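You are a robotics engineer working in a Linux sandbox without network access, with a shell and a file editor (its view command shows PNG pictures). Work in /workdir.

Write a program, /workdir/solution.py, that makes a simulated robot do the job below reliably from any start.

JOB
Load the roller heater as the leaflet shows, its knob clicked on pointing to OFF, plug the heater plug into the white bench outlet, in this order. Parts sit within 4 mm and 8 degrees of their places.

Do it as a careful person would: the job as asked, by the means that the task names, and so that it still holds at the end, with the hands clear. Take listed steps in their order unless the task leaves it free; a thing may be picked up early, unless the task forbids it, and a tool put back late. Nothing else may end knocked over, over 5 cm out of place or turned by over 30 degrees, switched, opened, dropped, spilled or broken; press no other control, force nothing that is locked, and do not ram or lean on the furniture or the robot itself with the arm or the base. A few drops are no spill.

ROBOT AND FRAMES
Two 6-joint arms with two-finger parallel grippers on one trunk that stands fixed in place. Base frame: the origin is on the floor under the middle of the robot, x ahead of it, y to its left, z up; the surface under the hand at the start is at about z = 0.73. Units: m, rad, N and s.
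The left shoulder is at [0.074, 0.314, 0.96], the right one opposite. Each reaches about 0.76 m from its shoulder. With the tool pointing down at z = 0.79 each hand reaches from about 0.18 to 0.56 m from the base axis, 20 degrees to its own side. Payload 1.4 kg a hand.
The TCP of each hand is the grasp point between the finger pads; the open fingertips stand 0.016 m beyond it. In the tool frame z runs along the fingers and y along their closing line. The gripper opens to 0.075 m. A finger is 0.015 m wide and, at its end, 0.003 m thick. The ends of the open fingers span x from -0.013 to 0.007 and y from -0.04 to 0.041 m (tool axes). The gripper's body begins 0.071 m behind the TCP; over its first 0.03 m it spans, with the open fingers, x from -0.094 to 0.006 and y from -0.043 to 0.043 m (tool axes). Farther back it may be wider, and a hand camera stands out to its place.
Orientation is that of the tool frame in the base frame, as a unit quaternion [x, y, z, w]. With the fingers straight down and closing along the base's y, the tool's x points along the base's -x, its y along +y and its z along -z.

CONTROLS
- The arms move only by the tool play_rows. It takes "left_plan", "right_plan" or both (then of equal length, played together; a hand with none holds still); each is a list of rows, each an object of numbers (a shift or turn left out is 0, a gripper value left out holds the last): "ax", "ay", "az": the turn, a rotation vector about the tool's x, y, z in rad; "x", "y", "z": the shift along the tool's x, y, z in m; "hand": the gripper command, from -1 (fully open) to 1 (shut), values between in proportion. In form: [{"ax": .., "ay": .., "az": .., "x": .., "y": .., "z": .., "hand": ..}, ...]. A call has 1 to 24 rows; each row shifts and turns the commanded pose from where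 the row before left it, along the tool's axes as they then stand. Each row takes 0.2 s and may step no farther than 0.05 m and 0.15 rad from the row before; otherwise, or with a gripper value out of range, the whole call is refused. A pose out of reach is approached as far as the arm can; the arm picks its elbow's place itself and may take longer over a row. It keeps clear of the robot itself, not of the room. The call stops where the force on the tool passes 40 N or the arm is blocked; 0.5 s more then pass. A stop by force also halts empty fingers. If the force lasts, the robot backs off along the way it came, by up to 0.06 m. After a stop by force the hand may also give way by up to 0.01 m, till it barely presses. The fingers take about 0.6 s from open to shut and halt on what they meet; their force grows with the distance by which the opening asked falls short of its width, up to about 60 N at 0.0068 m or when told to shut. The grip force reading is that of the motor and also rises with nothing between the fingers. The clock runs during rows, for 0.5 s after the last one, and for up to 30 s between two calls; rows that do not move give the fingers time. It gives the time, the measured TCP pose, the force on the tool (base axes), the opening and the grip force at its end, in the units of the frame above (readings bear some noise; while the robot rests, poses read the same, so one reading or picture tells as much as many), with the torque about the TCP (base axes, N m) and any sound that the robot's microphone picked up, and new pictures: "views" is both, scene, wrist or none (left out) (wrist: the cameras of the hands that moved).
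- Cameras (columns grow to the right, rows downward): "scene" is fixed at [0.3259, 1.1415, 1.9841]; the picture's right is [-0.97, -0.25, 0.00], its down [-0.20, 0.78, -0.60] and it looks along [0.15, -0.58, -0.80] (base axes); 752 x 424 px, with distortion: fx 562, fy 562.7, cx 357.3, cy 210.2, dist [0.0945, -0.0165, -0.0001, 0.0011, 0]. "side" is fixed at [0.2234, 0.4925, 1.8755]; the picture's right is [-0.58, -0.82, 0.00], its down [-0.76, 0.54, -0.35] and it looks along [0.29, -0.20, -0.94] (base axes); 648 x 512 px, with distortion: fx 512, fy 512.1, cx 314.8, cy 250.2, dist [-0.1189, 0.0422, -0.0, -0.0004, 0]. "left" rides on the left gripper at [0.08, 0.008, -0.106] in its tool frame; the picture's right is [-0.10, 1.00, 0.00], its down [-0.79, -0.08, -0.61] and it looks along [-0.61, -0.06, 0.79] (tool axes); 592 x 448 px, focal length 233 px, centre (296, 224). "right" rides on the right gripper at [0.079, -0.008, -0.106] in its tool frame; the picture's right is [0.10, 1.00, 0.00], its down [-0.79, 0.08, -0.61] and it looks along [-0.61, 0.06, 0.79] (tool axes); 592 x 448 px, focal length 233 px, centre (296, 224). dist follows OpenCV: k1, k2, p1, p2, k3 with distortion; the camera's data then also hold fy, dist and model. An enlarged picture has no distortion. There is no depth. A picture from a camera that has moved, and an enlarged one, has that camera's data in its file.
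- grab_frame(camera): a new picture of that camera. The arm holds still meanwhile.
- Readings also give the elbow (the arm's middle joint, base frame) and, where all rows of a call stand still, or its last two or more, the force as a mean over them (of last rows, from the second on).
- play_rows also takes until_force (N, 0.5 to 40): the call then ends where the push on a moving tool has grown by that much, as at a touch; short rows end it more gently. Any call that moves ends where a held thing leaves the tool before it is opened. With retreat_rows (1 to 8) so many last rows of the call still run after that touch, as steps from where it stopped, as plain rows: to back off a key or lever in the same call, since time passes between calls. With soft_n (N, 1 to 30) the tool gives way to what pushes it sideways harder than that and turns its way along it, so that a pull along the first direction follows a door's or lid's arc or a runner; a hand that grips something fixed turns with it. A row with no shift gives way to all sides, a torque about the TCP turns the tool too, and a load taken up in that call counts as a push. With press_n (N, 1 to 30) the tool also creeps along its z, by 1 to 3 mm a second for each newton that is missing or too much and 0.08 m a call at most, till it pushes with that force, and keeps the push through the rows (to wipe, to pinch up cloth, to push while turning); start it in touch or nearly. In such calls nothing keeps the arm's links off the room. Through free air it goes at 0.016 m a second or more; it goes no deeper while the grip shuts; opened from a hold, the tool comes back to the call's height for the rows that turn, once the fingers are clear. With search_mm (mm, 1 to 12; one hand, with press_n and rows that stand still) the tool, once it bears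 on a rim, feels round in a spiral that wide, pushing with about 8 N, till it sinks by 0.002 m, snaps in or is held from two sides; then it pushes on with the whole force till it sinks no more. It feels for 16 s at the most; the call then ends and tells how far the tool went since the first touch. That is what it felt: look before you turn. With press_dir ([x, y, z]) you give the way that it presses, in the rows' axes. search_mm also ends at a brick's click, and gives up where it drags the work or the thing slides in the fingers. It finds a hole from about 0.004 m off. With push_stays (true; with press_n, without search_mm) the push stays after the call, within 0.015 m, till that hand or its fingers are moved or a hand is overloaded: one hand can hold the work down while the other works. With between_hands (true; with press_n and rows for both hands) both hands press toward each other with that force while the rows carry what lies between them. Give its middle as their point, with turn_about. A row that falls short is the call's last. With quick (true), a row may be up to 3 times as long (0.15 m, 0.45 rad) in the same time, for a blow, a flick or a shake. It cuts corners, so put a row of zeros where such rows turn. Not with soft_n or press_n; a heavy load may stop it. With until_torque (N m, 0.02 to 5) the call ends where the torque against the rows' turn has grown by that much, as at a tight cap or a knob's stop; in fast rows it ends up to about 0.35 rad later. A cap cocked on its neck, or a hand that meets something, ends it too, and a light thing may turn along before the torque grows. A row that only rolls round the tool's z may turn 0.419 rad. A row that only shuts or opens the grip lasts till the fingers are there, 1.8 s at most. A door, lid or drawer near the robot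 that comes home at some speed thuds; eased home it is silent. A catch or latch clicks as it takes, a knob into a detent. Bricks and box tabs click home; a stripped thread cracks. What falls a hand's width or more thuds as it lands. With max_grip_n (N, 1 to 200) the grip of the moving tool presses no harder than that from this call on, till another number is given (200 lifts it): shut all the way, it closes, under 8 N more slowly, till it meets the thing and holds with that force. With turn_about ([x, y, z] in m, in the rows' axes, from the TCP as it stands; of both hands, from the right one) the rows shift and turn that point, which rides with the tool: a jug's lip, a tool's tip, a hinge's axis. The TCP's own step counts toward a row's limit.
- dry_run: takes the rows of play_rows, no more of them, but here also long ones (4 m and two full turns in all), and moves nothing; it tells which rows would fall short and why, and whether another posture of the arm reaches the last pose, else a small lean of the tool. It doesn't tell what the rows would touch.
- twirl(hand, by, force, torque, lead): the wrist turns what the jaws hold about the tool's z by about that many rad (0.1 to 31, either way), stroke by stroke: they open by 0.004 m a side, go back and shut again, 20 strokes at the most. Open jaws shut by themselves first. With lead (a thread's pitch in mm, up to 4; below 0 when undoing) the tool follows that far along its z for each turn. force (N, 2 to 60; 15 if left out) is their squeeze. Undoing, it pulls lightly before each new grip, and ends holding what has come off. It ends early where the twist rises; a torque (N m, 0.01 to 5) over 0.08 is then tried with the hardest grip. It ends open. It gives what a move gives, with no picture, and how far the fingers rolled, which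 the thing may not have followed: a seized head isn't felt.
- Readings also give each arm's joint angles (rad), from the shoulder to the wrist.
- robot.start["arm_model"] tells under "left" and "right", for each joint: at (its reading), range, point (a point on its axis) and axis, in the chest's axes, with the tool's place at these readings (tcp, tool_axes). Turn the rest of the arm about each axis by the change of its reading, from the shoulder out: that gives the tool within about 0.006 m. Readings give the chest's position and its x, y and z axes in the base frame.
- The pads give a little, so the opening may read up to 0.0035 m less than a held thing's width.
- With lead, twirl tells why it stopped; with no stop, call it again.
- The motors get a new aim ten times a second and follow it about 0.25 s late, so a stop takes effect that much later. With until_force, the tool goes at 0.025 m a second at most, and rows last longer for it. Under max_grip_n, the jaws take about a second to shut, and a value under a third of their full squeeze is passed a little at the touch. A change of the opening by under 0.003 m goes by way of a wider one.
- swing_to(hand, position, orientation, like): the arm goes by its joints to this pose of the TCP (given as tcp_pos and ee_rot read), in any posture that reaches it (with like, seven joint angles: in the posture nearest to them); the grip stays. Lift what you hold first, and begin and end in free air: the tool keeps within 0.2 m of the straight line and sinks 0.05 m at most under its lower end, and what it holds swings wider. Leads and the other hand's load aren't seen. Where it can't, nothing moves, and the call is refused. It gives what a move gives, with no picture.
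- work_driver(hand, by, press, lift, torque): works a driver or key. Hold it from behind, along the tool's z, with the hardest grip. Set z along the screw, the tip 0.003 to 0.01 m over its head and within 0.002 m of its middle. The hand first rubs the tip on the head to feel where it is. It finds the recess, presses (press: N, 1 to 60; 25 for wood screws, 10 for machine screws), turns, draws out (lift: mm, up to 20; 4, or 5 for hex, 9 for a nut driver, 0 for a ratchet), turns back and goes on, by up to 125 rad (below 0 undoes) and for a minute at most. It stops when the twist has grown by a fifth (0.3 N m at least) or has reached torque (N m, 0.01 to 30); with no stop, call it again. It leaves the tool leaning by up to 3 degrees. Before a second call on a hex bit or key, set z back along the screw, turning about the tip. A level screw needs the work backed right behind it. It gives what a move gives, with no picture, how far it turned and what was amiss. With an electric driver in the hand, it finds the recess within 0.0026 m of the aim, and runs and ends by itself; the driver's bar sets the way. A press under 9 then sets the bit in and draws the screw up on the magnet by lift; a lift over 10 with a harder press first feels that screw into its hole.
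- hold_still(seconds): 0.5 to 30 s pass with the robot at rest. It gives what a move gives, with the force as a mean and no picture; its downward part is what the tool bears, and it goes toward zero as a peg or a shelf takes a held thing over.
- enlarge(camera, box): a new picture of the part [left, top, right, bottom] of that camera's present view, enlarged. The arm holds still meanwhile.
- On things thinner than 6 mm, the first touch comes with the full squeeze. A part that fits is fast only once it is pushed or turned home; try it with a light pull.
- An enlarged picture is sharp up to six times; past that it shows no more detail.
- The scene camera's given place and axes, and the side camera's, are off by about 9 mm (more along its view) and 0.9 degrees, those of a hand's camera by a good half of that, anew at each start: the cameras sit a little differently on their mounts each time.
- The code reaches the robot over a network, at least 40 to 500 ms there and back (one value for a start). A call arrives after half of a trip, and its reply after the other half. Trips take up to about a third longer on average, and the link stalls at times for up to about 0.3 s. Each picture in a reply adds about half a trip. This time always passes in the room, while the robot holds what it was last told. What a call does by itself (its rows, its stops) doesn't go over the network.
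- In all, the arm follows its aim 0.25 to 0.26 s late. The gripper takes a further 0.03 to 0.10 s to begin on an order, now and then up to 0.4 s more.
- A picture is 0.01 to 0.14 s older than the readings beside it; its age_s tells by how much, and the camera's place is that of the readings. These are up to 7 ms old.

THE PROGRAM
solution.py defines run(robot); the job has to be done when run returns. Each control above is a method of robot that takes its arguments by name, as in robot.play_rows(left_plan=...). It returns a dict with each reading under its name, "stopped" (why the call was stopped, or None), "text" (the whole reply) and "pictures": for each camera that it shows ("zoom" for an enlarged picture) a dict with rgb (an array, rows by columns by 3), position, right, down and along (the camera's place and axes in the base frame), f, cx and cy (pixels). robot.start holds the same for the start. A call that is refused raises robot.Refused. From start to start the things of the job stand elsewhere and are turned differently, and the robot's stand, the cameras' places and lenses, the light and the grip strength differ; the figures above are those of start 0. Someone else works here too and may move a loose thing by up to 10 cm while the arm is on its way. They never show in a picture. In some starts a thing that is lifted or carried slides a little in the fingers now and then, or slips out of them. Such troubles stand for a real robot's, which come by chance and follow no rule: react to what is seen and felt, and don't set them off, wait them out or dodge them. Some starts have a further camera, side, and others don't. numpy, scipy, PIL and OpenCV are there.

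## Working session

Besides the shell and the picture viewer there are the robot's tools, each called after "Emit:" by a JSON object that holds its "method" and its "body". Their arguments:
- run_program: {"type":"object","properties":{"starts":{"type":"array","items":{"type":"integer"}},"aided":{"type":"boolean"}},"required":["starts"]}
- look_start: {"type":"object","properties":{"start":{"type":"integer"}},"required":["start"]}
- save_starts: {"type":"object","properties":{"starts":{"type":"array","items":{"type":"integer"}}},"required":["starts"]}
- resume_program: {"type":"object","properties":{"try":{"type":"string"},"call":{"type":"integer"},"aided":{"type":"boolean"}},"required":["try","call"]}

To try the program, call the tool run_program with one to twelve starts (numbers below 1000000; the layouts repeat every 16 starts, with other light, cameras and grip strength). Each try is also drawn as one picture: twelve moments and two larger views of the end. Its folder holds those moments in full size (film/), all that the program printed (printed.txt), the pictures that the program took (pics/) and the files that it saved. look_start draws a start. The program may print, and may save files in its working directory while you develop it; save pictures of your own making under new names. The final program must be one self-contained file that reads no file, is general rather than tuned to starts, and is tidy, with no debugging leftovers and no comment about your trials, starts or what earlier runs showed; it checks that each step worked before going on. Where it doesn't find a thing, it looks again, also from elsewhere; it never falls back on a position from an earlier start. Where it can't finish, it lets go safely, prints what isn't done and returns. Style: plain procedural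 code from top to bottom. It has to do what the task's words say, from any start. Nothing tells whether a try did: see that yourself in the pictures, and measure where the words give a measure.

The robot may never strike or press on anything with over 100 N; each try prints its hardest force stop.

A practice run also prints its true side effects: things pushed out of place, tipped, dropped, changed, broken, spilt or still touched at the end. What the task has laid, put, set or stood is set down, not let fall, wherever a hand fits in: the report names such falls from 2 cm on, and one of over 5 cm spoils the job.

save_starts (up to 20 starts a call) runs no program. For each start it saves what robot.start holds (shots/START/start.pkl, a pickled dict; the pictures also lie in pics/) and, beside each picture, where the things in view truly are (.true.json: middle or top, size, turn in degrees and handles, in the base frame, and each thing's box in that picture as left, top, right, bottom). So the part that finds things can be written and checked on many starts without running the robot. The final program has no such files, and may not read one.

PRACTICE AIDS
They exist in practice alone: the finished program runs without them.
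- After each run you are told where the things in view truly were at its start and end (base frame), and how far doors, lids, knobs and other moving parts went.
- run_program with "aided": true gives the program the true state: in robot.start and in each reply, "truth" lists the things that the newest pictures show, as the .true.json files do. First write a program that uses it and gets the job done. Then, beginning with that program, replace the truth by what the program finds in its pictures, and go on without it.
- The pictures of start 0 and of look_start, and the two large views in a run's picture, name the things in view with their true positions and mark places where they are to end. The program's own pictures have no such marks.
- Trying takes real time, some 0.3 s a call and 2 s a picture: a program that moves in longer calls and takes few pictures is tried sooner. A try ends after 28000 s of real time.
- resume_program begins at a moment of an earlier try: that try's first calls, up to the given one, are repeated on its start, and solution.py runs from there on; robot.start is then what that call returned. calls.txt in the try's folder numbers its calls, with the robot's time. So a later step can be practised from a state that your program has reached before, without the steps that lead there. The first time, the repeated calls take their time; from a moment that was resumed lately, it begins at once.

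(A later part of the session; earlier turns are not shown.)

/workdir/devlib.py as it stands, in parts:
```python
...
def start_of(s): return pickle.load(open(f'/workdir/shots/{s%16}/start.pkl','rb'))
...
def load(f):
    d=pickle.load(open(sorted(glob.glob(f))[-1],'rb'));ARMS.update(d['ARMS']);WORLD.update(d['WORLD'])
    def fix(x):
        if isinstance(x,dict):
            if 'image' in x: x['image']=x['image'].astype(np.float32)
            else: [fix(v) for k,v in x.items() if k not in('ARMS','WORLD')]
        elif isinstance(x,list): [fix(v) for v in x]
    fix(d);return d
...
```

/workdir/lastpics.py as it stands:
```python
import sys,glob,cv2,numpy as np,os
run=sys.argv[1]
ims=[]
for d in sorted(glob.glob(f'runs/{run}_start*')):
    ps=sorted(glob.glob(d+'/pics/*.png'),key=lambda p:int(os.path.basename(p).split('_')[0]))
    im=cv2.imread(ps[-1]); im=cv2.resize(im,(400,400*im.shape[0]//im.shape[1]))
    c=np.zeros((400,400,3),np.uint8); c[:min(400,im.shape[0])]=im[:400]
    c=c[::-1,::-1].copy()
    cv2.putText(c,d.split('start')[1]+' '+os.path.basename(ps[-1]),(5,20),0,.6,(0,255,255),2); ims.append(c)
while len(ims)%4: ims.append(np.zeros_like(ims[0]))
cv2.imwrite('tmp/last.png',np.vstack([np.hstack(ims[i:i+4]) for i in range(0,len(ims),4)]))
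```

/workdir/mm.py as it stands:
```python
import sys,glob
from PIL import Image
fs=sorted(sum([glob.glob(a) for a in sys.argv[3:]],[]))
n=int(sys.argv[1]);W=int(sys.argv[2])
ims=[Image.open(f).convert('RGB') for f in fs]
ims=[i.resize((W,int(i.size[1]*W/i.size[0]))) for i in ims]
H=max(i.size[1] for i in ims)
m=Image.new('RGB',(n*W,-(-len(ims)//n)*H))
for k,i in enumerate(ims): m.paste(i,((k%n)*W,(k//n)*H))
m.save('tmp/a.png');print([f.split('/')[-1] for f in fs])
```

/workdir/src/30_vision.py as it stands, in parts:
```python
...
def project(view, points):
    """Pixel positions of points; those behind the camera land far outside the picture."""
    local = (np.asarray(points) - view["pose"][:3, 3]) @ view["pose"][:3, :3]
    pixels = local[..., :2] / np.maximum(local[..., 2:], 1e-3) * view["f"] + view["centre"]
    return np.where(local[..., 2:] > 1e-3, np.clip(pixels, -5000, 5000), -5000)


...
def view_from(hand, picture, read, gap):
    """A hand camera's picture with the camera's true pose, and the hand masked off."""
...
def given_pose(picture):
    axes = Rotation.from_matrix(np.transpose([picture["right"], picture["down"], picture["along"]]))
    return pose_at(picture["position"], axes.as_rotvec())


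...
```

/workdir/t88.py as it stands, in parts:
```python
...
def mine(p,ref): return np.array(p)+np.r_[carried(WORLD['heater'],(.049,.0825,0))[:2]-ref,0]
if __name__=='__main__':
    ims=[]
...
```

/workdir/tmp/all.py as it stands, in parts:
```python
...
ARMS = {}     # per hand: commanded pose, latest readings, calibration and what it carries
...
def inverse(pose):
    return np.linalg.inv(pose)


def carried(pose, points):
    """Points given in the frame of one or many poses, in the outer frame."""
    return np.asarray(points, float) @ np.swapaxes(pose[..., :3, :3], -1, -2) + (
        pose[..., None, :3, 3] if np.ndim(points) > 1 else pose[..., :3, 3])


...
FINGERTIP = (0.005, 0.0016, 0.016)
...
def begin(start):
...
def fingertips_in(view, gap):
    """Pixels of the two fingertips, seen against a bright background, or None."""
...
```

```bash
cd /workdir; ls; ls runs | tail -15; cat runs/065_start683/log.txt | cut -c1-220; cat runs/065_start683/calls.txt | cut -c1-200; ls runs/065_start683/pics; cat runs/065_start683/printed.txt
```

```text
H.pkl
build.py
cal2.pkl
dev.py
devlib.py
e1.py
e10.py
e11.py
e12.py
e13.py
e14.py
e15.py
e16.py
e2.py
e3.py
e4.py
e5.py
e6.py
e7.py
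e8.py
e9.py
ex
harness.py
hm.py
kin.py
lastpics.py
lg.sh
m.png
mklay.py
mm.py
mont.py
old
pics
runs
shots
show.py
solution.py
src
start0
sub.py
summ.py
t1.py
t10.py
t11.py
t12.py
t13.py
t14.py
t15.py
t16.py
t17.py
t18.py
t19.py
t2.py
t20.py
t21.py
t22.py
t23.py
t24.py
t25.py
t26.py
t27.py
t28.py
t29.py
t3.py
t30.py
t31.py
t32.py
t33.py
t34.py
t35.py
t36.py
t37.py
t38.py
t39.py
t4.py
t40.py
t41.py
t42.py
t43.py
t44.py
t45.py
t46.py
t47.py
t48.py
t49.py
t5.py
t50.py
t51.py
t52.py
t53.py
t54.py
t55.py
t56.py
t57.py
t58.py
t59.py
t6.py
t60.py
t61.py
t62.py
t63.py
t64.py
t65.py
t66.py
t67.py
t68.py
t69.py
t7.py
t70.py
t71.py
t72.py
t73.py
t74.py
t75.py
t8.py
t80.py
t81.py
t82.py
t83.py
t84.py
t85.py
t86.py
t87.py
t88.py
t89.py
t9.py
t90.py
t91.py
t92.py
t93.py
t94.py
t95.py
t96.py
t97.py
t98.py
t9b.py
t9c.py
tmp
truth.pkl
vis.py
062_start669
063_start673
064_start673
065_start680
065_start681
065_start682
065_start683
065_start684
065_start685
065_start686
065_start687
065_start688
065_start689
065_start690
065_start691
  37.4 #21 c1 end
1 2.0 s play_rows
2 6.0 s play_rows
3 7.2 s hold_still
4 7.3 s enlarge
5 11.8 s play_rows
6 16.2 s play_rows
7 17.4 s hold_still
8 17.5 s enlarge
9 19.1 s play_rows
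10 20.3 s hold_still
11 20.4 s enlarge
12 22.9 s play_rows
13 24.1 s hold_still
14 24.2 s enlarge
15 27.6 s play_rows
16 28.9 s hold_still
17 28.9 s enlarge
18 31.2 s play_rows
19 32.4 s hold_still
20 32.5 s enlarge
21 37.4 s play_rows
000_left.json
000_left.png
000_right.json
000_right.png
000_scene.json
000_scene.png
000_side.json
000_side.png
005_zoom.json
005_zoom.png
011_zoom.json
011_zoom.png
014_zoom.json
014_zoom.png
018_zoom.json
018_zoom.png
022_zoom.json
022_zoom.png
025_zoom.json
025_zoom.png
Not in place: large roller, large roller, large roller, large roller, medium roller, medium roller, medium roller, medium roller, small roller, small roller, small roller, small roller, small roller, knob, pot, cover, plug
```

```bash
cd /workdir; wc -l src/*; cat src/40_calib*; cat src/45_survey*
```

```text
    93 src/10_base.py
   127 src/20_arm.py
   136 src/25_shapes.py
   323 src/30_vision.py
   290 src/35_move.py
   129 src/40_calib.py
   320 src/42_find.py
   153 src/44_things.py
   192 src/45_survey.py
   165 src/55_plan.py
   303 src/60_handle.py
   154 src/70_jobs.py
   191 src/80_plug.py
    34 src/90_run.py
  2610 total
# ---------------------------------------------------------------- calibration
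# An arm's errors: six joint offsets, six joint compliances, the shift and turn of its camera on the mount,
# and the height and the two tilts of the trunk, which both arms share.

USUAL_ERRORS = np.array([0, 3, 8, 12, 0, 8] + [0, 1, 1.55, 7.5, 12.5, 0] + [0] * 6 + [-3.5, 0, -16]) / 1000
ERROR_SPREAD = np.array([28, 14, 16, 45, 32, 40] + [0.1, 0.5, 0.7, 2, 2.5, 1] + [4, 4, 7.5] + [7] * 3 + [2, 5, 5]) / 1000
HEATER_SPREAD = np.array([0.05, 0.05, 0.001, 1e-5, 1e-5, 0.1])
SIGHTING_NOISE = np.diag([0.0004] * 3 + [0.001] * 3) ** 2


def fingertips_in(view, gap):
    """Pixels of the two fingertips, seen against a bright background, or None."""
    grey = view["image"].mean(2)
    tips = carried(view["tool"], [(FINGERTIP[0], sign * (gap / 2 + FINGERTIP[1]), FINGERTIP[2]) for sign in (-1, 1)])
    span = int(0.13 * view["f"])
    found = []
    for column, row in project(view, tips).astype(int):
        patch = grey[max(row - span, 0):row + span, max(column - span, 0):column + span]
        dark, bright = np.percentile(patch, (5, 60))
        _, labels, stats, _ = cv2.connectedComponentsWithStats((patch < (dark + bright) / 2).astype(np.uint8))
        if bright < dark + 25 or not labels[-1].any():
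            return None
        finger = np.bincount(labels[-1][labels[-1] > 0]).argmax()
        top = stats[finger, cv2.CC_STAT_TOP]
        if top < 3 or (labels[top:top + 4] == finger).sum() > 0.16 * view["f"]:
            return None
        middle = np.nonzero(labels[top:top + 4] == finger)[1].mean()
        above, below = patch[top - 1:top + 1, int(round(middle))]
        fraction = np.clip((above - (dark + bright) / 2) / max(above - below, 1), 0, 1)
        found.append((middle + max(column - span, 0), top - 1 + fraction + max(row - span, 0)))
    return carried(inverse(view["tool"]), tips), (np.array(found) - view["centre"]) / view["f"]


def calibration_misses(hand, errors, heater):
    """Weighted differences between what the hand's camera has seen and what these errors would show it."""
    arm = ARMS[hand]
    mount = camera_mount(hand, errors)
    misses = [(errors - USUAL_ERRORS) / ERROR_SPREAD]
    for tips, directions in arm["fingertips"]:
        local = carried(inverse(mount), tips)
        misses.append((local[:, :2] / local[:, 2:] - directions).ravel() / 0.001)
    if arm["sightings"]:
        reads, cameras, seen, weights = (np.array(part) for part in zip(*arm["sightings"]))
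        expected = cameras @ inverse(true_pose(hand, reads, errors) @ mount) @ heater
        misses.append((weights @ change_to(expected, seen)[:, :, None]).ravel())
    return np.concatenate(misses)


def adjust_calibration(rounds=3):
    """Least squares for both arms' errors and the heater's pose, over all that has been seen so far."""
    step = 1e-4
    columns = {"left": np.r_[6:24, 42:45], "right": np.r_[24:45]}
    for done in range(rounds):
        heater = WORLD["heater"]
        normal, pull = np.diag(np.arange(45) < 6).astype(float), np.zeros(45)
        pull[2] = (BENCH_Z - heater[2, 3]) / HEATER_SPREAD[2]
        for hand, arm in ARMS.items():
            errors, sighted = arm["errors"], 6 * len(arm["sightings"])
            misses = calibration_misses(hand, errors, heater)
            slopes = np.zeros((len(misses), 45))
            for k, change in enumerate(np.diag(HEATER_SPREAD) * step):
                slopes[:, k] = (calibration_misses(hand, errors, nudged(heater, change)) - misses) / step
            for k, change in zip(columns[hand], np.diag(ERROR_SPREAD) * step):
                slopes[:, k] = (calibration_misses(hand, errors + change, heater) - misses) / step
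            trust = np.ones(len(misses))
            if sighted and done:
                trust[-sighted:] = np.repeat(1 / (1 + (misses[-sighted:].reshape(-1, 6) ** 2).mean(1) / 4), 6)
            normal += slopes.T @ (slopes * trust[:, None])
            pull -= slopes.T @ (misses * trust)
        change = np.linalg.solve(normal, pull)
        WORLD["heater"] = nudged(heater, change[:6] * HEATER_SPREAD)
        for hand, arm in ARMS.items():
            arm["errors"] = arm["errors"] + change[columns[hand]] * ERROR_SPREAD


def heater_roughly(view):
    """The heater's pose by its dark plate in a white surround, or None."""
    cell = 0.004
    grid = level_grid((0.25, -0.3), (0.95, 0.9), BENCH_Z + PLATE_Z, cell)
    colours, seen = laid_flat(view, grid)
    tint = np.log(colours + 2) - np.log(bench_colour(view) + 2)
    not_bench = tint[..., 0] - tint[..., 1] > 0.15
    white, dark = seen & not_bench & (tint[..., 1] > 0.15), seen & not_bench & (tint[..., 1] < -0.1)
    a, b = np.meshgrid(*[np.arange(-55, 56) * cell] * 2, indexing="ij")
    best, best_score = None, 0.8
    for yaw in np.arange(-45, 46, 3) * DEGREE:
        x, y = a * np.cos(yaw) + b * np.sin(yaw), b * np.cos(yaw) - a * np.sin(yaw)
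        plate = (np.abs(x) < PLATE_X) & (np.abs(y) < PLATE_Y)
        rim = (np.abs(x) < BODY_X) & (y > BODY_Y[0]) & (y < BODY_Y[1]) & ~plate
        score = averaged(dark - 0.5 * white, plate / plate.sum()) + averaged(white - 1.0 * dark, rim / rim.sum())
        if score.max() > best_score:
            place = grid[np.unravel_index(score.argmax(), score.shape)]
            best, best_score = pose_at(place - PLATE_Z * UP, yaw * UP), score.max()
    return best


def heater_guesses(view):
    """Where the heater should seem to stand, and where it would if one of the arm's joints were far off."""
    errors = ARMS[view["hand"]]["errors"]
    changes = [0 * errors] + [size * np.diag(ERROR_SPREAD)[joint] for joint in (3, 4, 0) for size in (2, -2)]
    return [view["tool"] @ inverse(true_pose(view["hand"], view["read"], errors + change)) @ WORLD["heater"]
            for change in changes]


def sight_heater(view, coarse=False):
    """Fit the heater in a picture and keep the result for the calibration. Tells whether it was found."""
    spread = [0.02] * 3 + [0.06] * 3 if coarse else [0.004] * 3 + [0.015] * 3
    reaches = (10, 8, 5, 3, 2, 1.5) if coarse else (5, 3, 2, 1.5)
    for pose in heater_guesses(view)[:None if coarse else 1]:
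        if coarse:
            pose = swung_onto_edges(view, heater_edges, pose, 2 * int(0.07 * view["f"]), np.arange(-8, 9, 4) * DEGREE)
        pose, share, information = fit_edges([view], heater_edges, pose, spread, reaches)
        note("sight", view["hand"], coarse, share, change_to(pose, WORLD["heater"]) * 1e3)  #DBG
        if share >= 0.6:
            weight = np.linalg.cholesky(inverse(inverse(information) + SIGHTING_NOISE)).T
            ARMS[view["hand"]]["sightings"].append((view["read"], view["pose"], pose, weight))
            return True
    return False


def bench_colour(view):
    """The colour of the green bench in this camera, kept from the last picture that showed enough of it."""
    colours, seen = laid_flat(view, level_grid((0.3, -0.3), (0.8, 0.8), BENCH_Z, 0.008))
    green = colours[seen & (colours[..., 1] > 1.12 * colours[..., 0]) & (colours[..., 1] > 0.8 * colours[..., 2])]
    if len(green) > 150:
        ARMS[view["hand"]]["bench colour"] = np.median(green, 0)
    return ARMS[view["hand"]]["bench colour"]


def viewpoint(hand, target, swing, slant, distance, roll=0.0):
    """A tool pose in reach whose camera sees the target above the fingers, by slant off straight down.

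    Swing turns the line of sight away from the one that leads out from the shoulder.
    """
    heading = azimuth(hand, target) + swing
    for more in np.arange(0, 50, 4) * DEGREE:
        sight = tool_pose((0, 0, 0), heading, slant + max(more - 12 * DEGREE, 0))[:3, 2]
        pose = tool_pose((0, 0, 0), heading, slant + more - 18 * DEGREE, roll)
        for extra in (0, 0.03, 0.06):
            trial = shifted(pose, target - (distance + extra) * sight - carried(pose, ARMS[hand]["mount"][:3, 3]))
            if joint_room(hand, trial) > 0.04 and clearance(trial, hand_points(hand, OPEN_GAP), obstacles()) > 0.022:
                return trial
    return None


def look_from(robot, hand, target, swing, slant, distance, roll=0.0, radius=None):
    """Take the hand to a viewpoint and give its picture, or None."""
    pose = viewpoint(hand, np.asarray(target, float), swing * DEGREE, slant * DEGREE, distance, roll * DEGREE)
    if pose is None or not park(robot, other(hand)) or not travel(robot, hand, pose):
        return None
    return look(robot, hand, target if radius else None, radius)


def calibrate_fingers(robot, hand):
    """Find the fingertips against the wall, which tells how the camera sits on its mount."""
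    side = 1 if hand == "left" else -1
    for heading, pitch in ((-15, 70), (0, 62), (-35, 75), (25, 66), (0, 85)):
        goal = tool_pose((0.48, 0.2 * side, 1.05), heading * side * DEGREE, pitch * DEGREE)
        if travel(robot, hand, goal, OPEN_GAP):
            tips = fingertips_in(look(robot, hand, tool_of(hand)[:3, 3], 0.06), ARMS[hand]["gap"])
            if tips is not None:
                ARMS[hand]["fingertips"].append(tips)
                adjust_calibration(2)
                return True
    return False


def find_heater(robot):
    """Look over the bench with the left hand till the heater is found."""
    for x, y, slant in ((0.55, 0.3, 30), (0.55, 0.1, 35), (0.55, 0.5, 35), (0.65, 0.3, 45), (0.4, 0.3, 20)):
        view = look_from(robot, "left", (x, y, BENCH_Z), 0, slant, 0.38)
        rough = None if view is None else heater_roughly(view)
        if rough is not None:
            WORLD["heater"] = rough
            if sight_heater(view, coarse=True):
                adjust_calibration()
                return True
    return False


def calibrate_arm(robot, hand, looks, needed):
    """Look at the heater from several sides and solve for the arm's errors. Gives the pictures."""
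    views, unused = [], []
    sightings = ARMS[hand]["sightings"]
    for swing, slant, distance, roll in looks:
        if len(sightings) >= needed:
            break
        middle = carried(WORLD["heater"], (0, -0.03, PLATE_Z))
        view = look_from(robot, hand, middle, swing, slant, distance, roll, 0.14 if hand == "right" else None)
        if view is None:
            continue
        views.append(view)
        if not (len(sightings) >= 3 and sight_heater(view) or sight_heater(view, coarse=True)):
            unused.append(view)
            continue
        adjust_calibration(2)
        unused = [old for old in unused if not sight_heater(recalibrated(old), coarse=True)]
    adjust_calibration(2)
    return views


HEATER_LOOKS = {"left": [(25, 30, 0.3, 0), (50, 35, 0.26, -10), (20, 55, 0.24, 25), (0, 25, 0.22, 0),
                         (-20, 55, 0.24, -25), (-50, 35, 0.26, 10), (-20, 35, 0.42, -20), (0, 65, 0.3, 0),
                         (30, 45, 0.34, 15), (-30, 45, 0.3, 0), (0, 40, 0.28, 20)],
                "right": [(0, 45, 0.42, 0), (25, 50, 0.36, 10), (0, 62, 0.32, 30), (-25, 55, 0.36, -15),
                          (10, 70, 0.42, 0), (-12, 48, 0.38, 15), (15, 58, 0.34, -20), (0, 52, 0.3, 0)]}
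LOOK_Z = BENCH_Z + 0.03
BENCH_LOOKS = {"left": [(0.68, 0.7, 48, 0.26), (0.46, 0.66, 15, 0.33), (0.46, 0.45, 15, 0.3), (0.34, 0.33, 8, 0.3),
                        (0.8, 0.33, 55, 0.24), (0.79, 0.08, 55, 0.24), (0.38, 0.08, 10, 0.33)],
               "right": [(0.33, 0.02, 10, 0.33), (0.66, -0.02, 45, 0.26), (0.7, -0.22, 45, 0.26), (0.42, -0.22, 8, 0.33)]}


def bench_edge(views):
    """Where the green bench ends in front of the heater, along the heater's x."""
    grid = level_grid((-0.4, -0.4), (-BODY_X, 0.4), 0, 0.005)
    green, seen = np.sum([flat_colours(view, carried(WORLD["heater"], grid), "bench", "seen") for view in views], (0, 3))
    return grid[(green > 0.4 * seen + 20).argmax(), 0, 0]


def survey(robot):
    """Calibrate both arms and find everything on the bench. Tells whether that worked."""
    if not (park(robot, "left") and calibrate_fingers(robot, "right") and park(robot, "right")
            and calibrate_fingers(robot, "left") and find_heater(robot)):
        return False
    views = []
    for hand in ARMS:
        views += calibrate_arm(robot, hand, HEATER_LOOKS[hand], 9 if hand == "left" else 5)
        views += [look_from(robot, hand, (x, y, LOOK_Z), 0, slant, distance)
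                  for x, y, slant, distance in BENCH_LOOKS[hand]]
    views = [recalibrated(view) for view in views if view is not None]
    for view in views:
        notice(view)
    dump("survey", views=views)  #DBG
    if min(len(arm["sightings"]) for arm in ARMS.values()) < 3:
        return False
    WORLD.update(lost=None, edge=bench_edge(views))
    note("edge", WORLD["edge"])  #DBG
    search(robot)
    dump("world")  #DBG
    return True


def views_of_ends(thing):
    """Hands and tool poses from which an end of a round thing is in sight, the plainest first."""
    middle, axis, found = middle_of(thing), thing["pose"][:3, 2], []
    for hand in ARMS:
        for swing, slant in zip(*combinations((-60, -30, 0, 30, 60), (20, 45))):
            tool = viewpoint(hand, middle, swing * DEGREE, slant * DEGREE, 0.2)
            if tool is not None:
                eye = carried(tool, ARMS[hand]["mount"][:3, 3])
                square = unit(eye - middle) @ axis
                end = middle + np.sign(square) * ROUND[thing["kind"]][1] / 2 * axis
                if abs(square) > 0.4 and distances(np.linspace(end, eye, 40), known_obstacles()).min() > 0.003:
                    found.append((abs(square) - 3 * np.linalg.norm(eye - middle), hand, tool))
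    return [option[1:] for option in sorted(found, key=lambda option: -option[0])]


def examine(robot, kind, pose, share):
    """List what seems to be a fallen thing; a round one after a closer look at an end, with its top the right way."""
    thing = {"kind": kind, "pose": pose, "state": "loose", "quality": 0.0, "missed": 0}
    note("suspect", kind, share, None if pose is None else (pose[:3, 3], pose[:3, 2]))  #DBG
    if kind == "cover" and share > 0.55:
        WORLD["things"].append(thing)
    for attempt in range(3 if kind in ROUND and share > 0.4 else 0):
        for hand, tool in views_of_ends(thing)[attempt:attempt + 1]:
            if not (park(robot, other(hand)) and travel(robot, hand, tool)):
                continue
            view = look(robot, hand, middle_of(thing), 0.1)
            notice(view)
            fits = [fit_at_rest(view, kind, thing["pose"] @ ends, widely=True) for ends in lookalikes(kind)]
            pose, share = best_supported([evidence(view, kind)], kind, fits + [fallen(view, kind)])
            if kind not in missing() or not has_colour(view, kind, pose):
                return
            pose = pose if (view["pose"] - pose)[:3, 3] @ pose[:3, 2] > 0 else pose @ turned_over(kind)
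            dump("examine", view=view, pose=pose, kind=kind)  #DBG
            note("examine", kind, hand, share, pose[:3, 3], pose[:3, 2], shows_top(view, kind, pose))  #DBG
            if share < 0.6:
                continue
            thing["pose"] = grounded(kind, pose)
            if unit(view["pose"][:3, 3] - carried(pose, ROUND[kind][1] * UP)) @ pose[:3, 2] > 0.25:
                turn = pose_at(turn=pointer_yaw(view, pose)[0] * UP) if kind == "knob" else pose_at()
                thing["pose"] = thing["pose"] @ (turn if shows_top(view, kind, pose) else turned_over(kind))
                WORLD["things"].append(thing)
                return


def look_for_missing(robot, looks):
    """Take these looks at the bench as long as something is missing. Gives the pictures."""
    views = []
    for hand, place, swing, slant, distance in looks:
        if not missing():
            break
        note("search", missing(), hand, place, swing)  #DBG
        leaning_cover = block(WORLD["heater"], BODY_X, 0.2, 0.03, BENCH_Z + 0.18, (0, 0.08))
        WORLD["unexplored"] = UNEXPLORED + [leaning_cover] * (WORLD["lost"] is not None and "cover" in missing())
        view = look_from(robot, hand, place, swing, slant, distance)
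        if view is not None:
            views.append(view)
            notice(view)
            dump("search", view=view)  #DBG
            for kind in ROUND:
                if kind in missing():
                    examine(robot, kind, *fallen(view, kind))
    return views


def search(robot):
    """Look for what is missing: near where it was lost, on the heater, then all over the bench from several sides."""
    middle = carried(WORLD["heater"], (0, 0.08 if "cover" in missing() else -0.04, 0.07))
    for place, slant, distance in [] if WORLD["lost"] is None else [((*WORLD["lost"][:2], LOOK_Z), 25, 0.28), (middle, 30, 0.3)]:
        hand = "left" if place[1] > -0.05 else "right"
        views = look_for_missing(robot, [(hand, place, swing, slant, distance) for swing in (0, 40, -40)])
        for kind in [*ROUND, "cover"]:
            if kind in missing() and len(views) > 1:
                examine(robot, kind, *perched(views, kind, place))
    look_for_missing(robot, [(hand, (x, y, LOOK_Z), swing, slant + more, distance)
                             for swing, more in ((25, 5), (-25, 5), (0, -8))
                             for hand in ARMS for x, y, slant, distance in BENCH_LOOKS[hand][::-1]])
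    WORLD.update(unexplored=[], lost=None)
```

```bash
cd /workdir; python mm.py 3 500 'runs/065_start683/pics/0*_zoom.png'; cp tmp/a.png tmp/b.png; python lastpics.py 065
```

```text
['005_zoom.png', '011_zoom.png', '014_zoom.png', '018_zoom.png', '022_zoom.png', '025_zoom.png']
```

View /workdir/tmp/b.png

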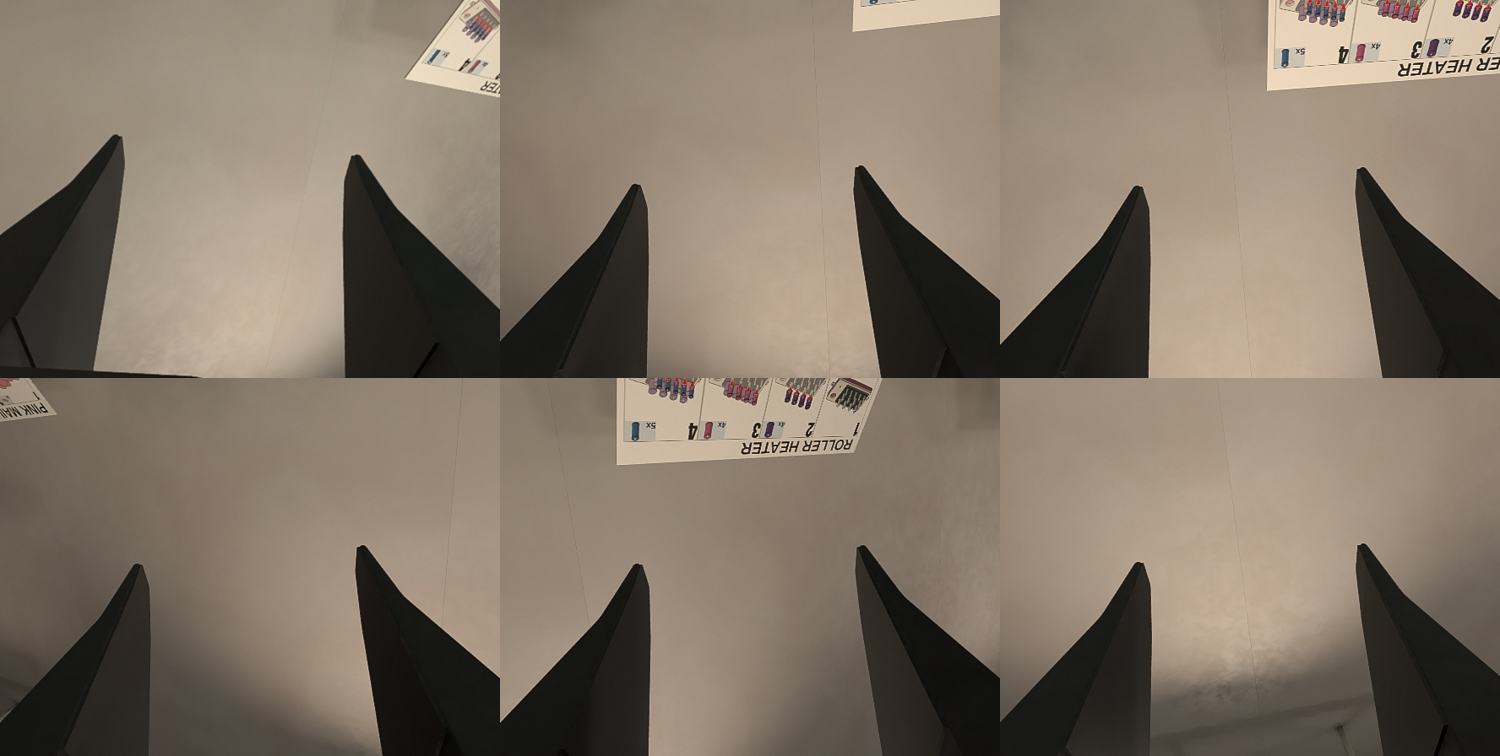

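View /workdir/tmp/last.png

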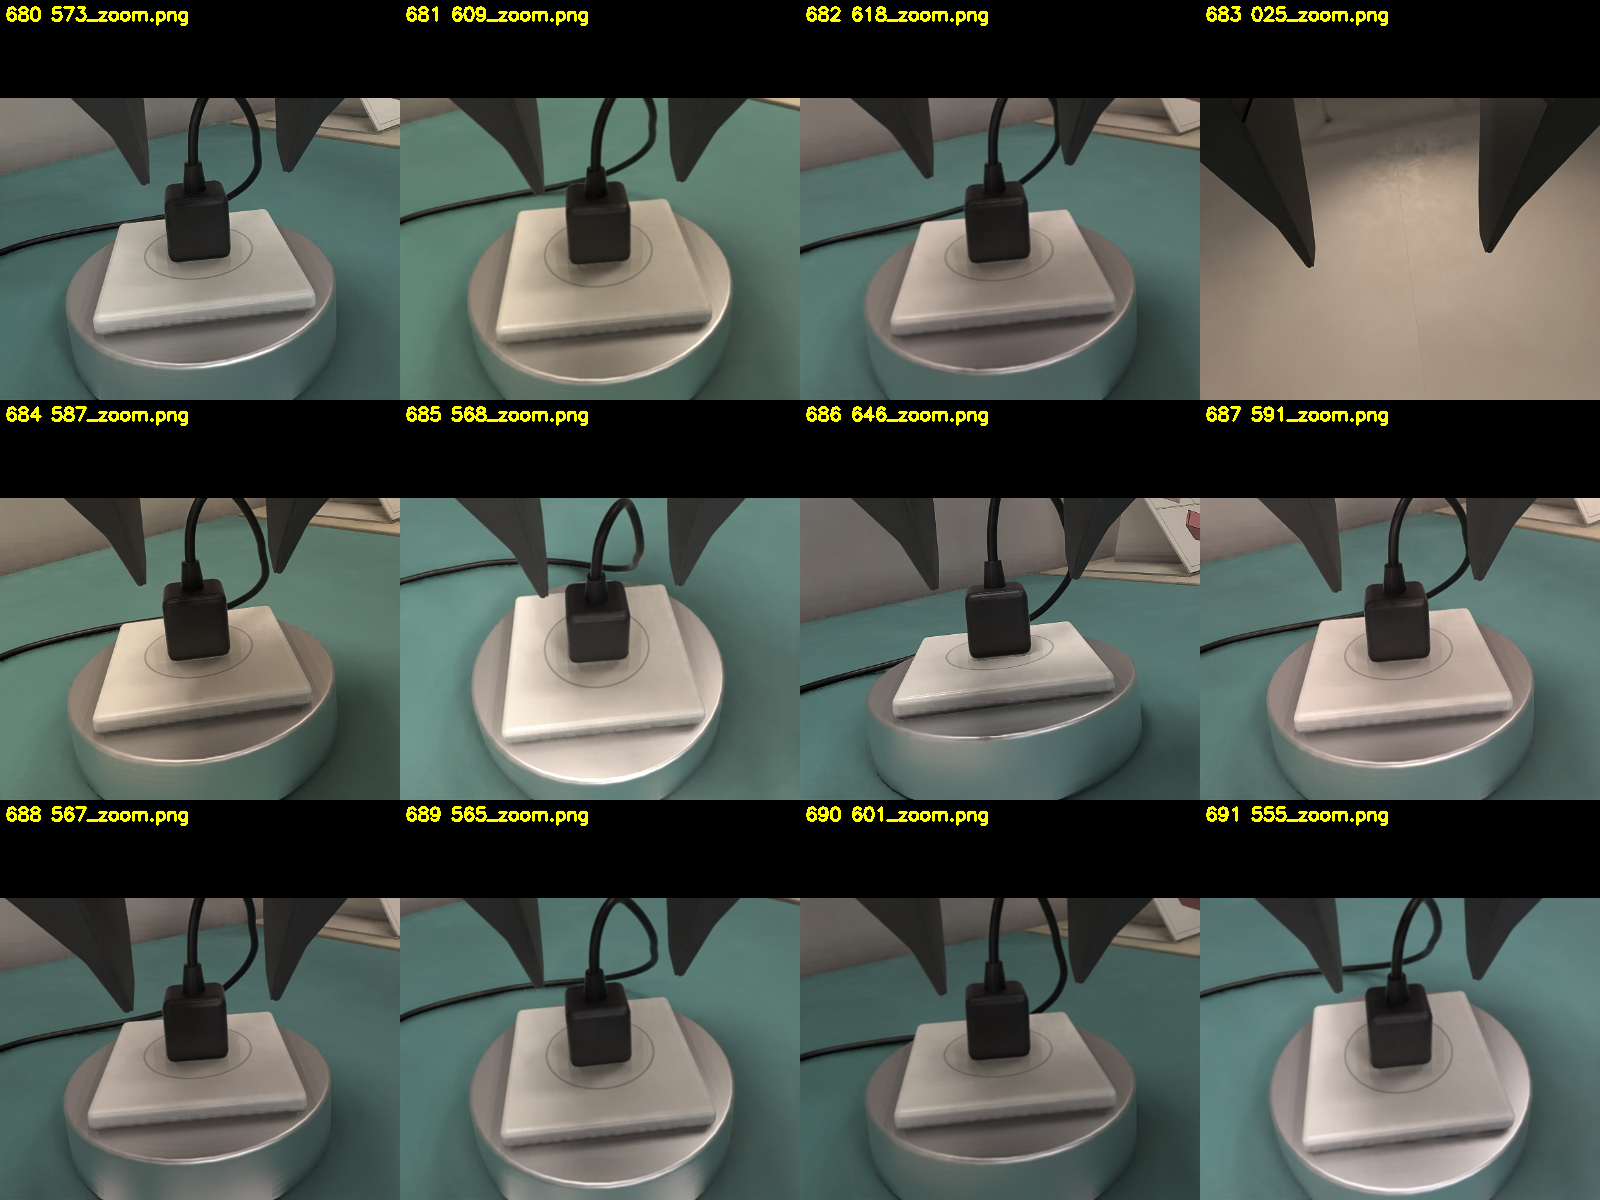

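```bash
cd /workdir; cat devlib.py; sed -n 1,80p src/30_vision.py; cat runs/065_start683/pics/011_zoom.json; grep -n "FINGERTIP" src/*
```

```text
import glob,pickle,json,sys,time
def _load():
    s=''.join(open(f).read() for f in sorted(glob.glob('/workdir/src/*.py')))
    open('/workdir/tmp/all.py','w').write(s)
    return compile(s,'/workdir/tmp/all.py','exec')
exec(_load())
from mont import mont
np.set_printoptions(precision=3,suppress=True,linewidth=200)
TR=pickle.load(open('/workdir/truth.pkl','rb'))
VERB=True;TH=1
def note(*a):
    if VERB: print(*[round(x,4) if isinstance(x,float) else x for x in a])
def dump(*a,**k): pass
def loadlog(d): return pickle.load(open(d+'/log.pkl','rb'))
def start_of(s): return pickle.load(open(f'/workdir/shots/{s%16}/start.pkl','rb'))
def read_of(r,h): return pose_at(r[h+"_tcp_pos"],Rotation.from_quat(r[h+"_ee_rot"]).as_rotvec())
def bgr(view,scale=1): return cv2.resize(np.clip(view['image'][...,::-1],0,255).astype(np.uint8),None,fx=scale,fy=scale,interpolation=cv2.INTER_CUBIC)
def draw(view,model,pose,scale=2,img=None,col=(0,255,0),posts=()):
    im=bgr(view,scale) if img is None else img
    E,u,n=edges_in(view,model,pose,posts)
    for a,b in zip(u,n[:,::-1]*[-1,1]):
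        a=(a+.5)*scale-.5
        cv2.line(im,tuple(((a-b*1.5)*16).astype(int)),tuple(((a+b*1.5)*16).astype(int)),col,TH,cv2.LINE_AA,4)
    return im
def load(f):
    d=pickle.load(open(sorted(glob.glob(f))[-1],'rb'));ARMS.update(d['ARMS']);WORLD.update(d['WORLD'])
    def fix(x):
        if isinstance(x,dict):
            if 'image' in x: x['image']=x['image'].astype(np.float32)
            else: [fix(v) for k,v in x.items() if k not in('ARMS','WORLD')]
        elif isinstance(x,list): [fix(v) for v in x]
    fix(d);return d
def truth(s,name): return [t for t in TR[s%16] if name in t['name']]
def sub(f,a,b):
    f='/workdir/src/'+f if '/' not in f else f
    s=open(f).read();assert s.count(a)==1,(f,a,s.count(a));open(f,'w').write(s.replace(a,b))
def shape_fit(groups,make,H,names,reaches=(8,6,4,3,2,2),sig=.003,faint=2.):
    """groups: dicts view,pose,spread ; make(H)->model whose row count doesn't depend on small changes of H"""
    H=dict(H)
    for g in groups: g.setdefault('start',g['pose'])
    for reach in reaches:
        M=make(H);Ms=[make({**H,k:H[k]+1e-6}) for k in names];As=np.eye(len(names))/sig**2;bs=np.zeros(len(names))
        for g in groups:
            v=g['view'];pose,g['share'],A=fit_edges([v],M,g['pose'],g['spread'],(reach,),g.get('posts',()),faint=faint);g['pose']=pose
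            if g['share']<.15: continue
            eye=carried(inverse(pose),v['pose'][:3,3]);E=M(eye);rows,u,n=edges_in(v,M,pose,g.get('posts',()))
            keys={tuple(r):i for i,r in enumerate(E)};idx=[keys[tuple(r)] for r in rows]
            off,st=nearest_edges(v,u,n,rows[:,9],reach);X=carried(pose,rows[:,:3])
            G=np.stack([((project(v,X+1e-5*e)-u)*n).sum(1)/1e-5 for e in np.eye(3)],1)
            Js=[]
            for m in Ms:
                E2=m(eye);Js.append((G*((E2[idx,:3]-rows[:,:3])@pose[:3,:3].T)).sum(1)/1e-6 if len(E2)==len(E) else np.zeros(len(rows)))
            Js=np.stack(Js,1);Js[np.abs(Js)>5e4]=0;J=np.hstack([G,np.cross(X-pose[:3,3],G),Js]);s=max(.5,reach/3)
            w=np.clip((st-faint)/(3*faint),0,1)/(1+(off/s)**2)**2/(2*s)**2
            A=J.T@(J*w[:,None]);b=J.T@(w*off);P=np.diag(1/np.array(g['spread'])**2);A[:6,:6]+=P;b[:6]-=P@change_to(pose,g['start'])
            K=np.linalg.solve(A[:6,:6],A[:6,6:]);As+=A[6:,6:]-A[6:,:6]@K;bs+=b[6:]-K.T@b[:6]
        for k,x in zip(names,np.linalg.solve(As,bs)): H[k]+=x
    print(np.round([g['share'] for g in groups],2),{k:round(float(H[k])*1e3,2) for k in names})
    return H
def closeups(name):
    for s in (2,9,12,15):
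        d=load(f'runs/009_start{s}/d*close.pkl')
        for v in d['close'][name]:
            if v: yield s,v
def crop(im,v,c,r,scale):
    u=project(v,c)*scale;h=int(r*v['f']/np.linalg.norm(c-v['pose'][:3,3])*scale);im=np.pad(im,((h,h),(h,h),(0,0)));x,y=np.clip(u.astype(int),0,np.array(im.shape[1::-1])-2*h)
    return cv2.resize(im[y:y+2*h,x:x+2*h],(300,300),interpolation=cv2.INTER_AREA)[::-1,::-1]
def layout(s):
    begin(start_of(s));WORLD.update(pickle.load(open('/workdir/tmp/lay.pkl','rb'))[s])
# ---------------------------------------------------------------- pictures

def project(view, points):
    """Pixel positions of points; those behind the camera land far outside the picture."""
    local = (np.asarray(points) - view["pose"][:3, 3]) @ view["pose"][:3, :3]
    pixels = local[..., :2] / np.maximum(local[..., 2:], 1e-3) * view["f"] + view["centre"]
    return np.where(local[..., 2:] > 1e-3, np.clip(pixels, -5000, 5000), -5000)


def ray(view, pixel):
    return unit(view["pose"][:3, :3] @ np.r_[(np.asarray(pixel) - view["centre"]) / view["f"], 1])


def sample(image, pixels, outside=None):
    flat = np.asarray(pixels, np.float32).reshape(-1, 2)
    grid = np.concatenate([flat, np.zeros((1024 - len(flat) % 1024, 2), np.float32)]).reshape(-1, 1024, 2)
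    border = cv2.BORDER_REPLICATE if outside is None else cv2.BORDER_CONSTANT
    values = cv2.remap(image, grid, None, cv2.INTER_LINEAR, borderMode=border, borderValue=(outside or 0,) * 3)
    return values.reshape((-1,) + image.shape[2:])[:len(flat)].reshape(np.shape(pixels)[:-1] + image.shape[2:])


def in_sight(view, points):
    """Which points lie in the picture and not behind the hand."""
    return sample(view["mask"], project(view, points), outside=255) == 0


def paint(layer, view, points, value):
    """Paint the convex body with these corners on a layer of a picture."""
    cv2.fillConvexPoly(layer, cv2.convexHull(project(view, points).astype(np.int32)), float(value))


def mask_off(view, points):
    paint(view["mask"], view, points, 255)


def mask_hand(view, tool, gap):
    for sign in (-1, 1):
        for part in (FINGER[:2], FINGER[1:]):
            mask_off(view, carried(tool, [(x, sign * (gap / 2 + y), z + 0.0015) for z, back, thick in part
                                          for x in (back, 0.0075) for y in (-0.0015, thick + 0.0015)]))
    wide = max(gap / 2 + 0.03, 0.048)
    mask_off(view, carried(tool, np.transpose(combinations((-0.094, 0.008), (-wide, wide), (-0.055, -0.1)))))


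def view_from(hand, picture, read, gap):
    """A hand camera's picture with the camera's true pose, and the hand masked off."""
    tool = true_pose(hand, read)
    view = {"hand": hand, "read": read, "tool": tool, "f": picture["f"],
            "centre": np.array([picture["cx"], picture["cy"]]) - 0.5,
            "pose": tool @ camera_mount(hand, ARMS[hand]["errors"]),
            "image": cv2.GaussianBlur(picture["rgb"].astype(np.float32), (0, 0), 0.7),
            "mask": np.pad(np.zeros(np.array(picture["rgb"].shape[:2]) - 6, np.uint8), 3, constant_values=255)}
    mask_hand(view, tool, gap)
    return view


def camera_mount(hand, errors):
    return ARMS[hand]["mount"] @ pose_at(errors[12:15], errors[15:18])


def given_pose(picture):
    axes = Rotation.from_matrix(np.transpose([picture["right"], picture["down"], picture["along"]]))
    return pose_at(picture["position"], axes.as_rotvec())


def look(robot, hand, around=None, radius=0.06):
    """A new picture of the hand's camera with the arm at rest, enlarged on a place if one is given."""
    arm = ARMS[hand]
    take_readings(robot.hold_still(seconds=0.6))
    whole, box = np.array(arm["picture size"]), None
    if around is not None:
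        local = carried(inverse(tool_of(hand) @ camera_mount(hand, arm["errors"])), around)
        depth = max(local[2], 0.03)
        zoom = min(whole[1] / (2 * arm["f"] * radius / depth), 6)
        size = np.round(whole / zoom)
        corner = np.round(np.clip(local[:2] / depth * arm["f"] + (whole - size) / 2, 0, whole - size))
        box = [int(v) for v in (*corner, *(corner + size))] if zoom > 1.15 else None
    for _ in range(3):
        reply = robot.enlarge(camera=hand, box=box) if box else robot.grab_frame(camera=hand)
        picture = reply["pictures"]["zoom" if box else hand]
{"position": [0.3638, 0.2388, 1.0131], "right": [0.2885, 0.9538, 0.0834], "down": [-0.3238, 0.0151, 0.946], "along": [0.9011, -0.2999, 0.3132], "f": 492.6, "cx": 291.8, "cy": 230.3, "age_s": 0.083}src/25_shapes.py:5:FINGERTIP = (0.005, 0.0016, 0.016)
src/40_calib.py:14:    tips = carried(view["tool"], [(FINGERTIP[0], sign * (gap / 2 + FINGERTIP[1]), FINGERTIP[2]) for sign in (-1, 1)])
src/55_plan.py:28:    return floor + (FINGERTIP[2] - beyond) * np.cos(pitch * DEGREE) + FINGERTIP[0] * np.sin(pitch * DEGREE)
```

```bash
cd /workdir; sed -n 80,100p src/30_vision.py; grep -n "def begin" -A25 src/*.py | cut -c1-170; cat > t99.py <<'E'
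exec(open('devlib.py').read())
from PIL import Image
begin(start_of(11))
def tipview(hand,f):
    j=json.load(open(f.replace('.png','.json')));j['rgb']=np.array(Image.open(f).convert('RGB'))
    read=given_pose(j)@inverse(ARMS[hand]['mount'])
    return view_from(hand,j,read,0.075)
if __name__=='__main__':
    for f in sorted(glob.glob('runs/065_start683/pics/*zoom.png'))[1:]:
        v=tipview('left',f)
        tips = carried(v["tool"], [(FINGERTIP[0], sign * (0.075 / 2 + FINGERTIP[1]), FINGERTIP[2]) for sign in (-1, 1)])
        print(f,project(v,tips).ravel(),v['f'],int(.13*v['f']),fingertips_in(v,0.075))
E
python t99.py
```

```text
        picture = reply["pictures"]["zoom" if box else hand]
        crept = np.linalg.norm(picture["position"] - (arm["raw"] @ arm["mount"])[:3, 3])
        if crept < 0.003:
            break
        note("crept", crept)  #DBG
        take_readings(robot.hold_still(seconds=0.5))
    return view_from(hand, picture, arm["read"], arm["gap"])


def recalibrated(view):
    """An earlier picture with the camera's pose by the present calibration."""
    tool = true_pose(view["hand"], view["read"])
    return dict(view, tool=tool, pose=tool @ camera_mount(view["hand"], ARMS[view["hand"]]["errors"]))


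def level_grid(low, high, z, cell):
    """Points of a level plane, in rows along x and columns along y."""
    xs, ys = np.arange(low[0], high[0], cell), np.arange(low[1], high[1], cell)
    return np.stack(np.broadcast_arrays(xs[:, None], ys[None, :], z), -1)


src/35_move.py:27:def begin(start):
src/35_move.py-28-    WORLD.clear()
src/35_move.py-29-    WORLD.update(heater=pose_at((1, 0, BENCH_Z)), things=[], unexplored=UNEXPLORED, lost=None, clicked=False)
src/35_move.py-30-    for hand in SHOULDER:
src/35_move.py-31-        ARMS[hand] = {"errors": USUAL_ERRORS, "fingertips": [], "sightings": [], "lag": np.zeros(6), "load": None,
src/35_move.py-32-                      "unsure": False, "bench colour": np.array([90.0, 130.0, 120.0])}
src/35_move.py-33-    take_readings(start)
src/35_move.py-34-    for hand, arm in ARMS.items():
src/35_move.py-35-        picture = start["pictures"][hand]
src/35_move.py-36-        arm["mount"] = inverse(arm["raw"]) @ given_pose(picture)
src/35_move.py-37-        arm["picture size"], arm["f"] = picture["rgb"].shape[1::-1], picture["f"]
src/35_move.py-38-        arm["command"] = arm["read"]
src/35_move.py-39-
src/35_move.py-40-
src/35_move.py-41-def play(robot, hand, commands, gap=None, leash=0.025, **options):
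src/35_move.py-42-    """Take the commanded pose through these poses, one a row, as long as the arm follows. Gives the last reply."""
src/35_move.py-43-    arm = ARMS[hand]
src/35_move.py-44-    for first in range(0, len(commands), 24):
src/35_move.py-45-        rows = []
src/35_move.py-46-        for command in commands[first:first + 24]:
src/35_move.py-47-            step = inverse(arm["command"]) @ command
src/35_move.py-48-            values = np.r_[step[:3, 3], Rotation.from_matrix(step[:3, :3]).as_rotvec()]
src/35_move.py-49-            rows.append(dict(zip(("x", "y", "z", "ax", "ay", "az"), values.tolist())))
src/35_move.py-50-            arm["command"] = command
src/35_move.py-51-        if gap is not None:
src/35_move.py-52-            rows[0]["hand"] = float(np.clip(1 - 2 * gap / OPEN_GAP, -1, 1))
runs/065_start683/pics/011_zoom.png [151.89  186.238 422.746 163.509] 492.6 64 None
runs/065_start683/pics/014_zoom.png [153.99  188.438 424.846 165.709] 492.6 64 None
runs/065_start683/pics/018_zoom.png [153.99  188.438 424.846 165.709] 492.6 64 None
runs/065_start683/pics/022_zoom.png [153.99  188.438 424.846 165.709] 492.6 64 None
runs/065_start683/pics/025_zoom.png [155.414 186.37  425.446 163.71 ] 491.1 63 None
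```

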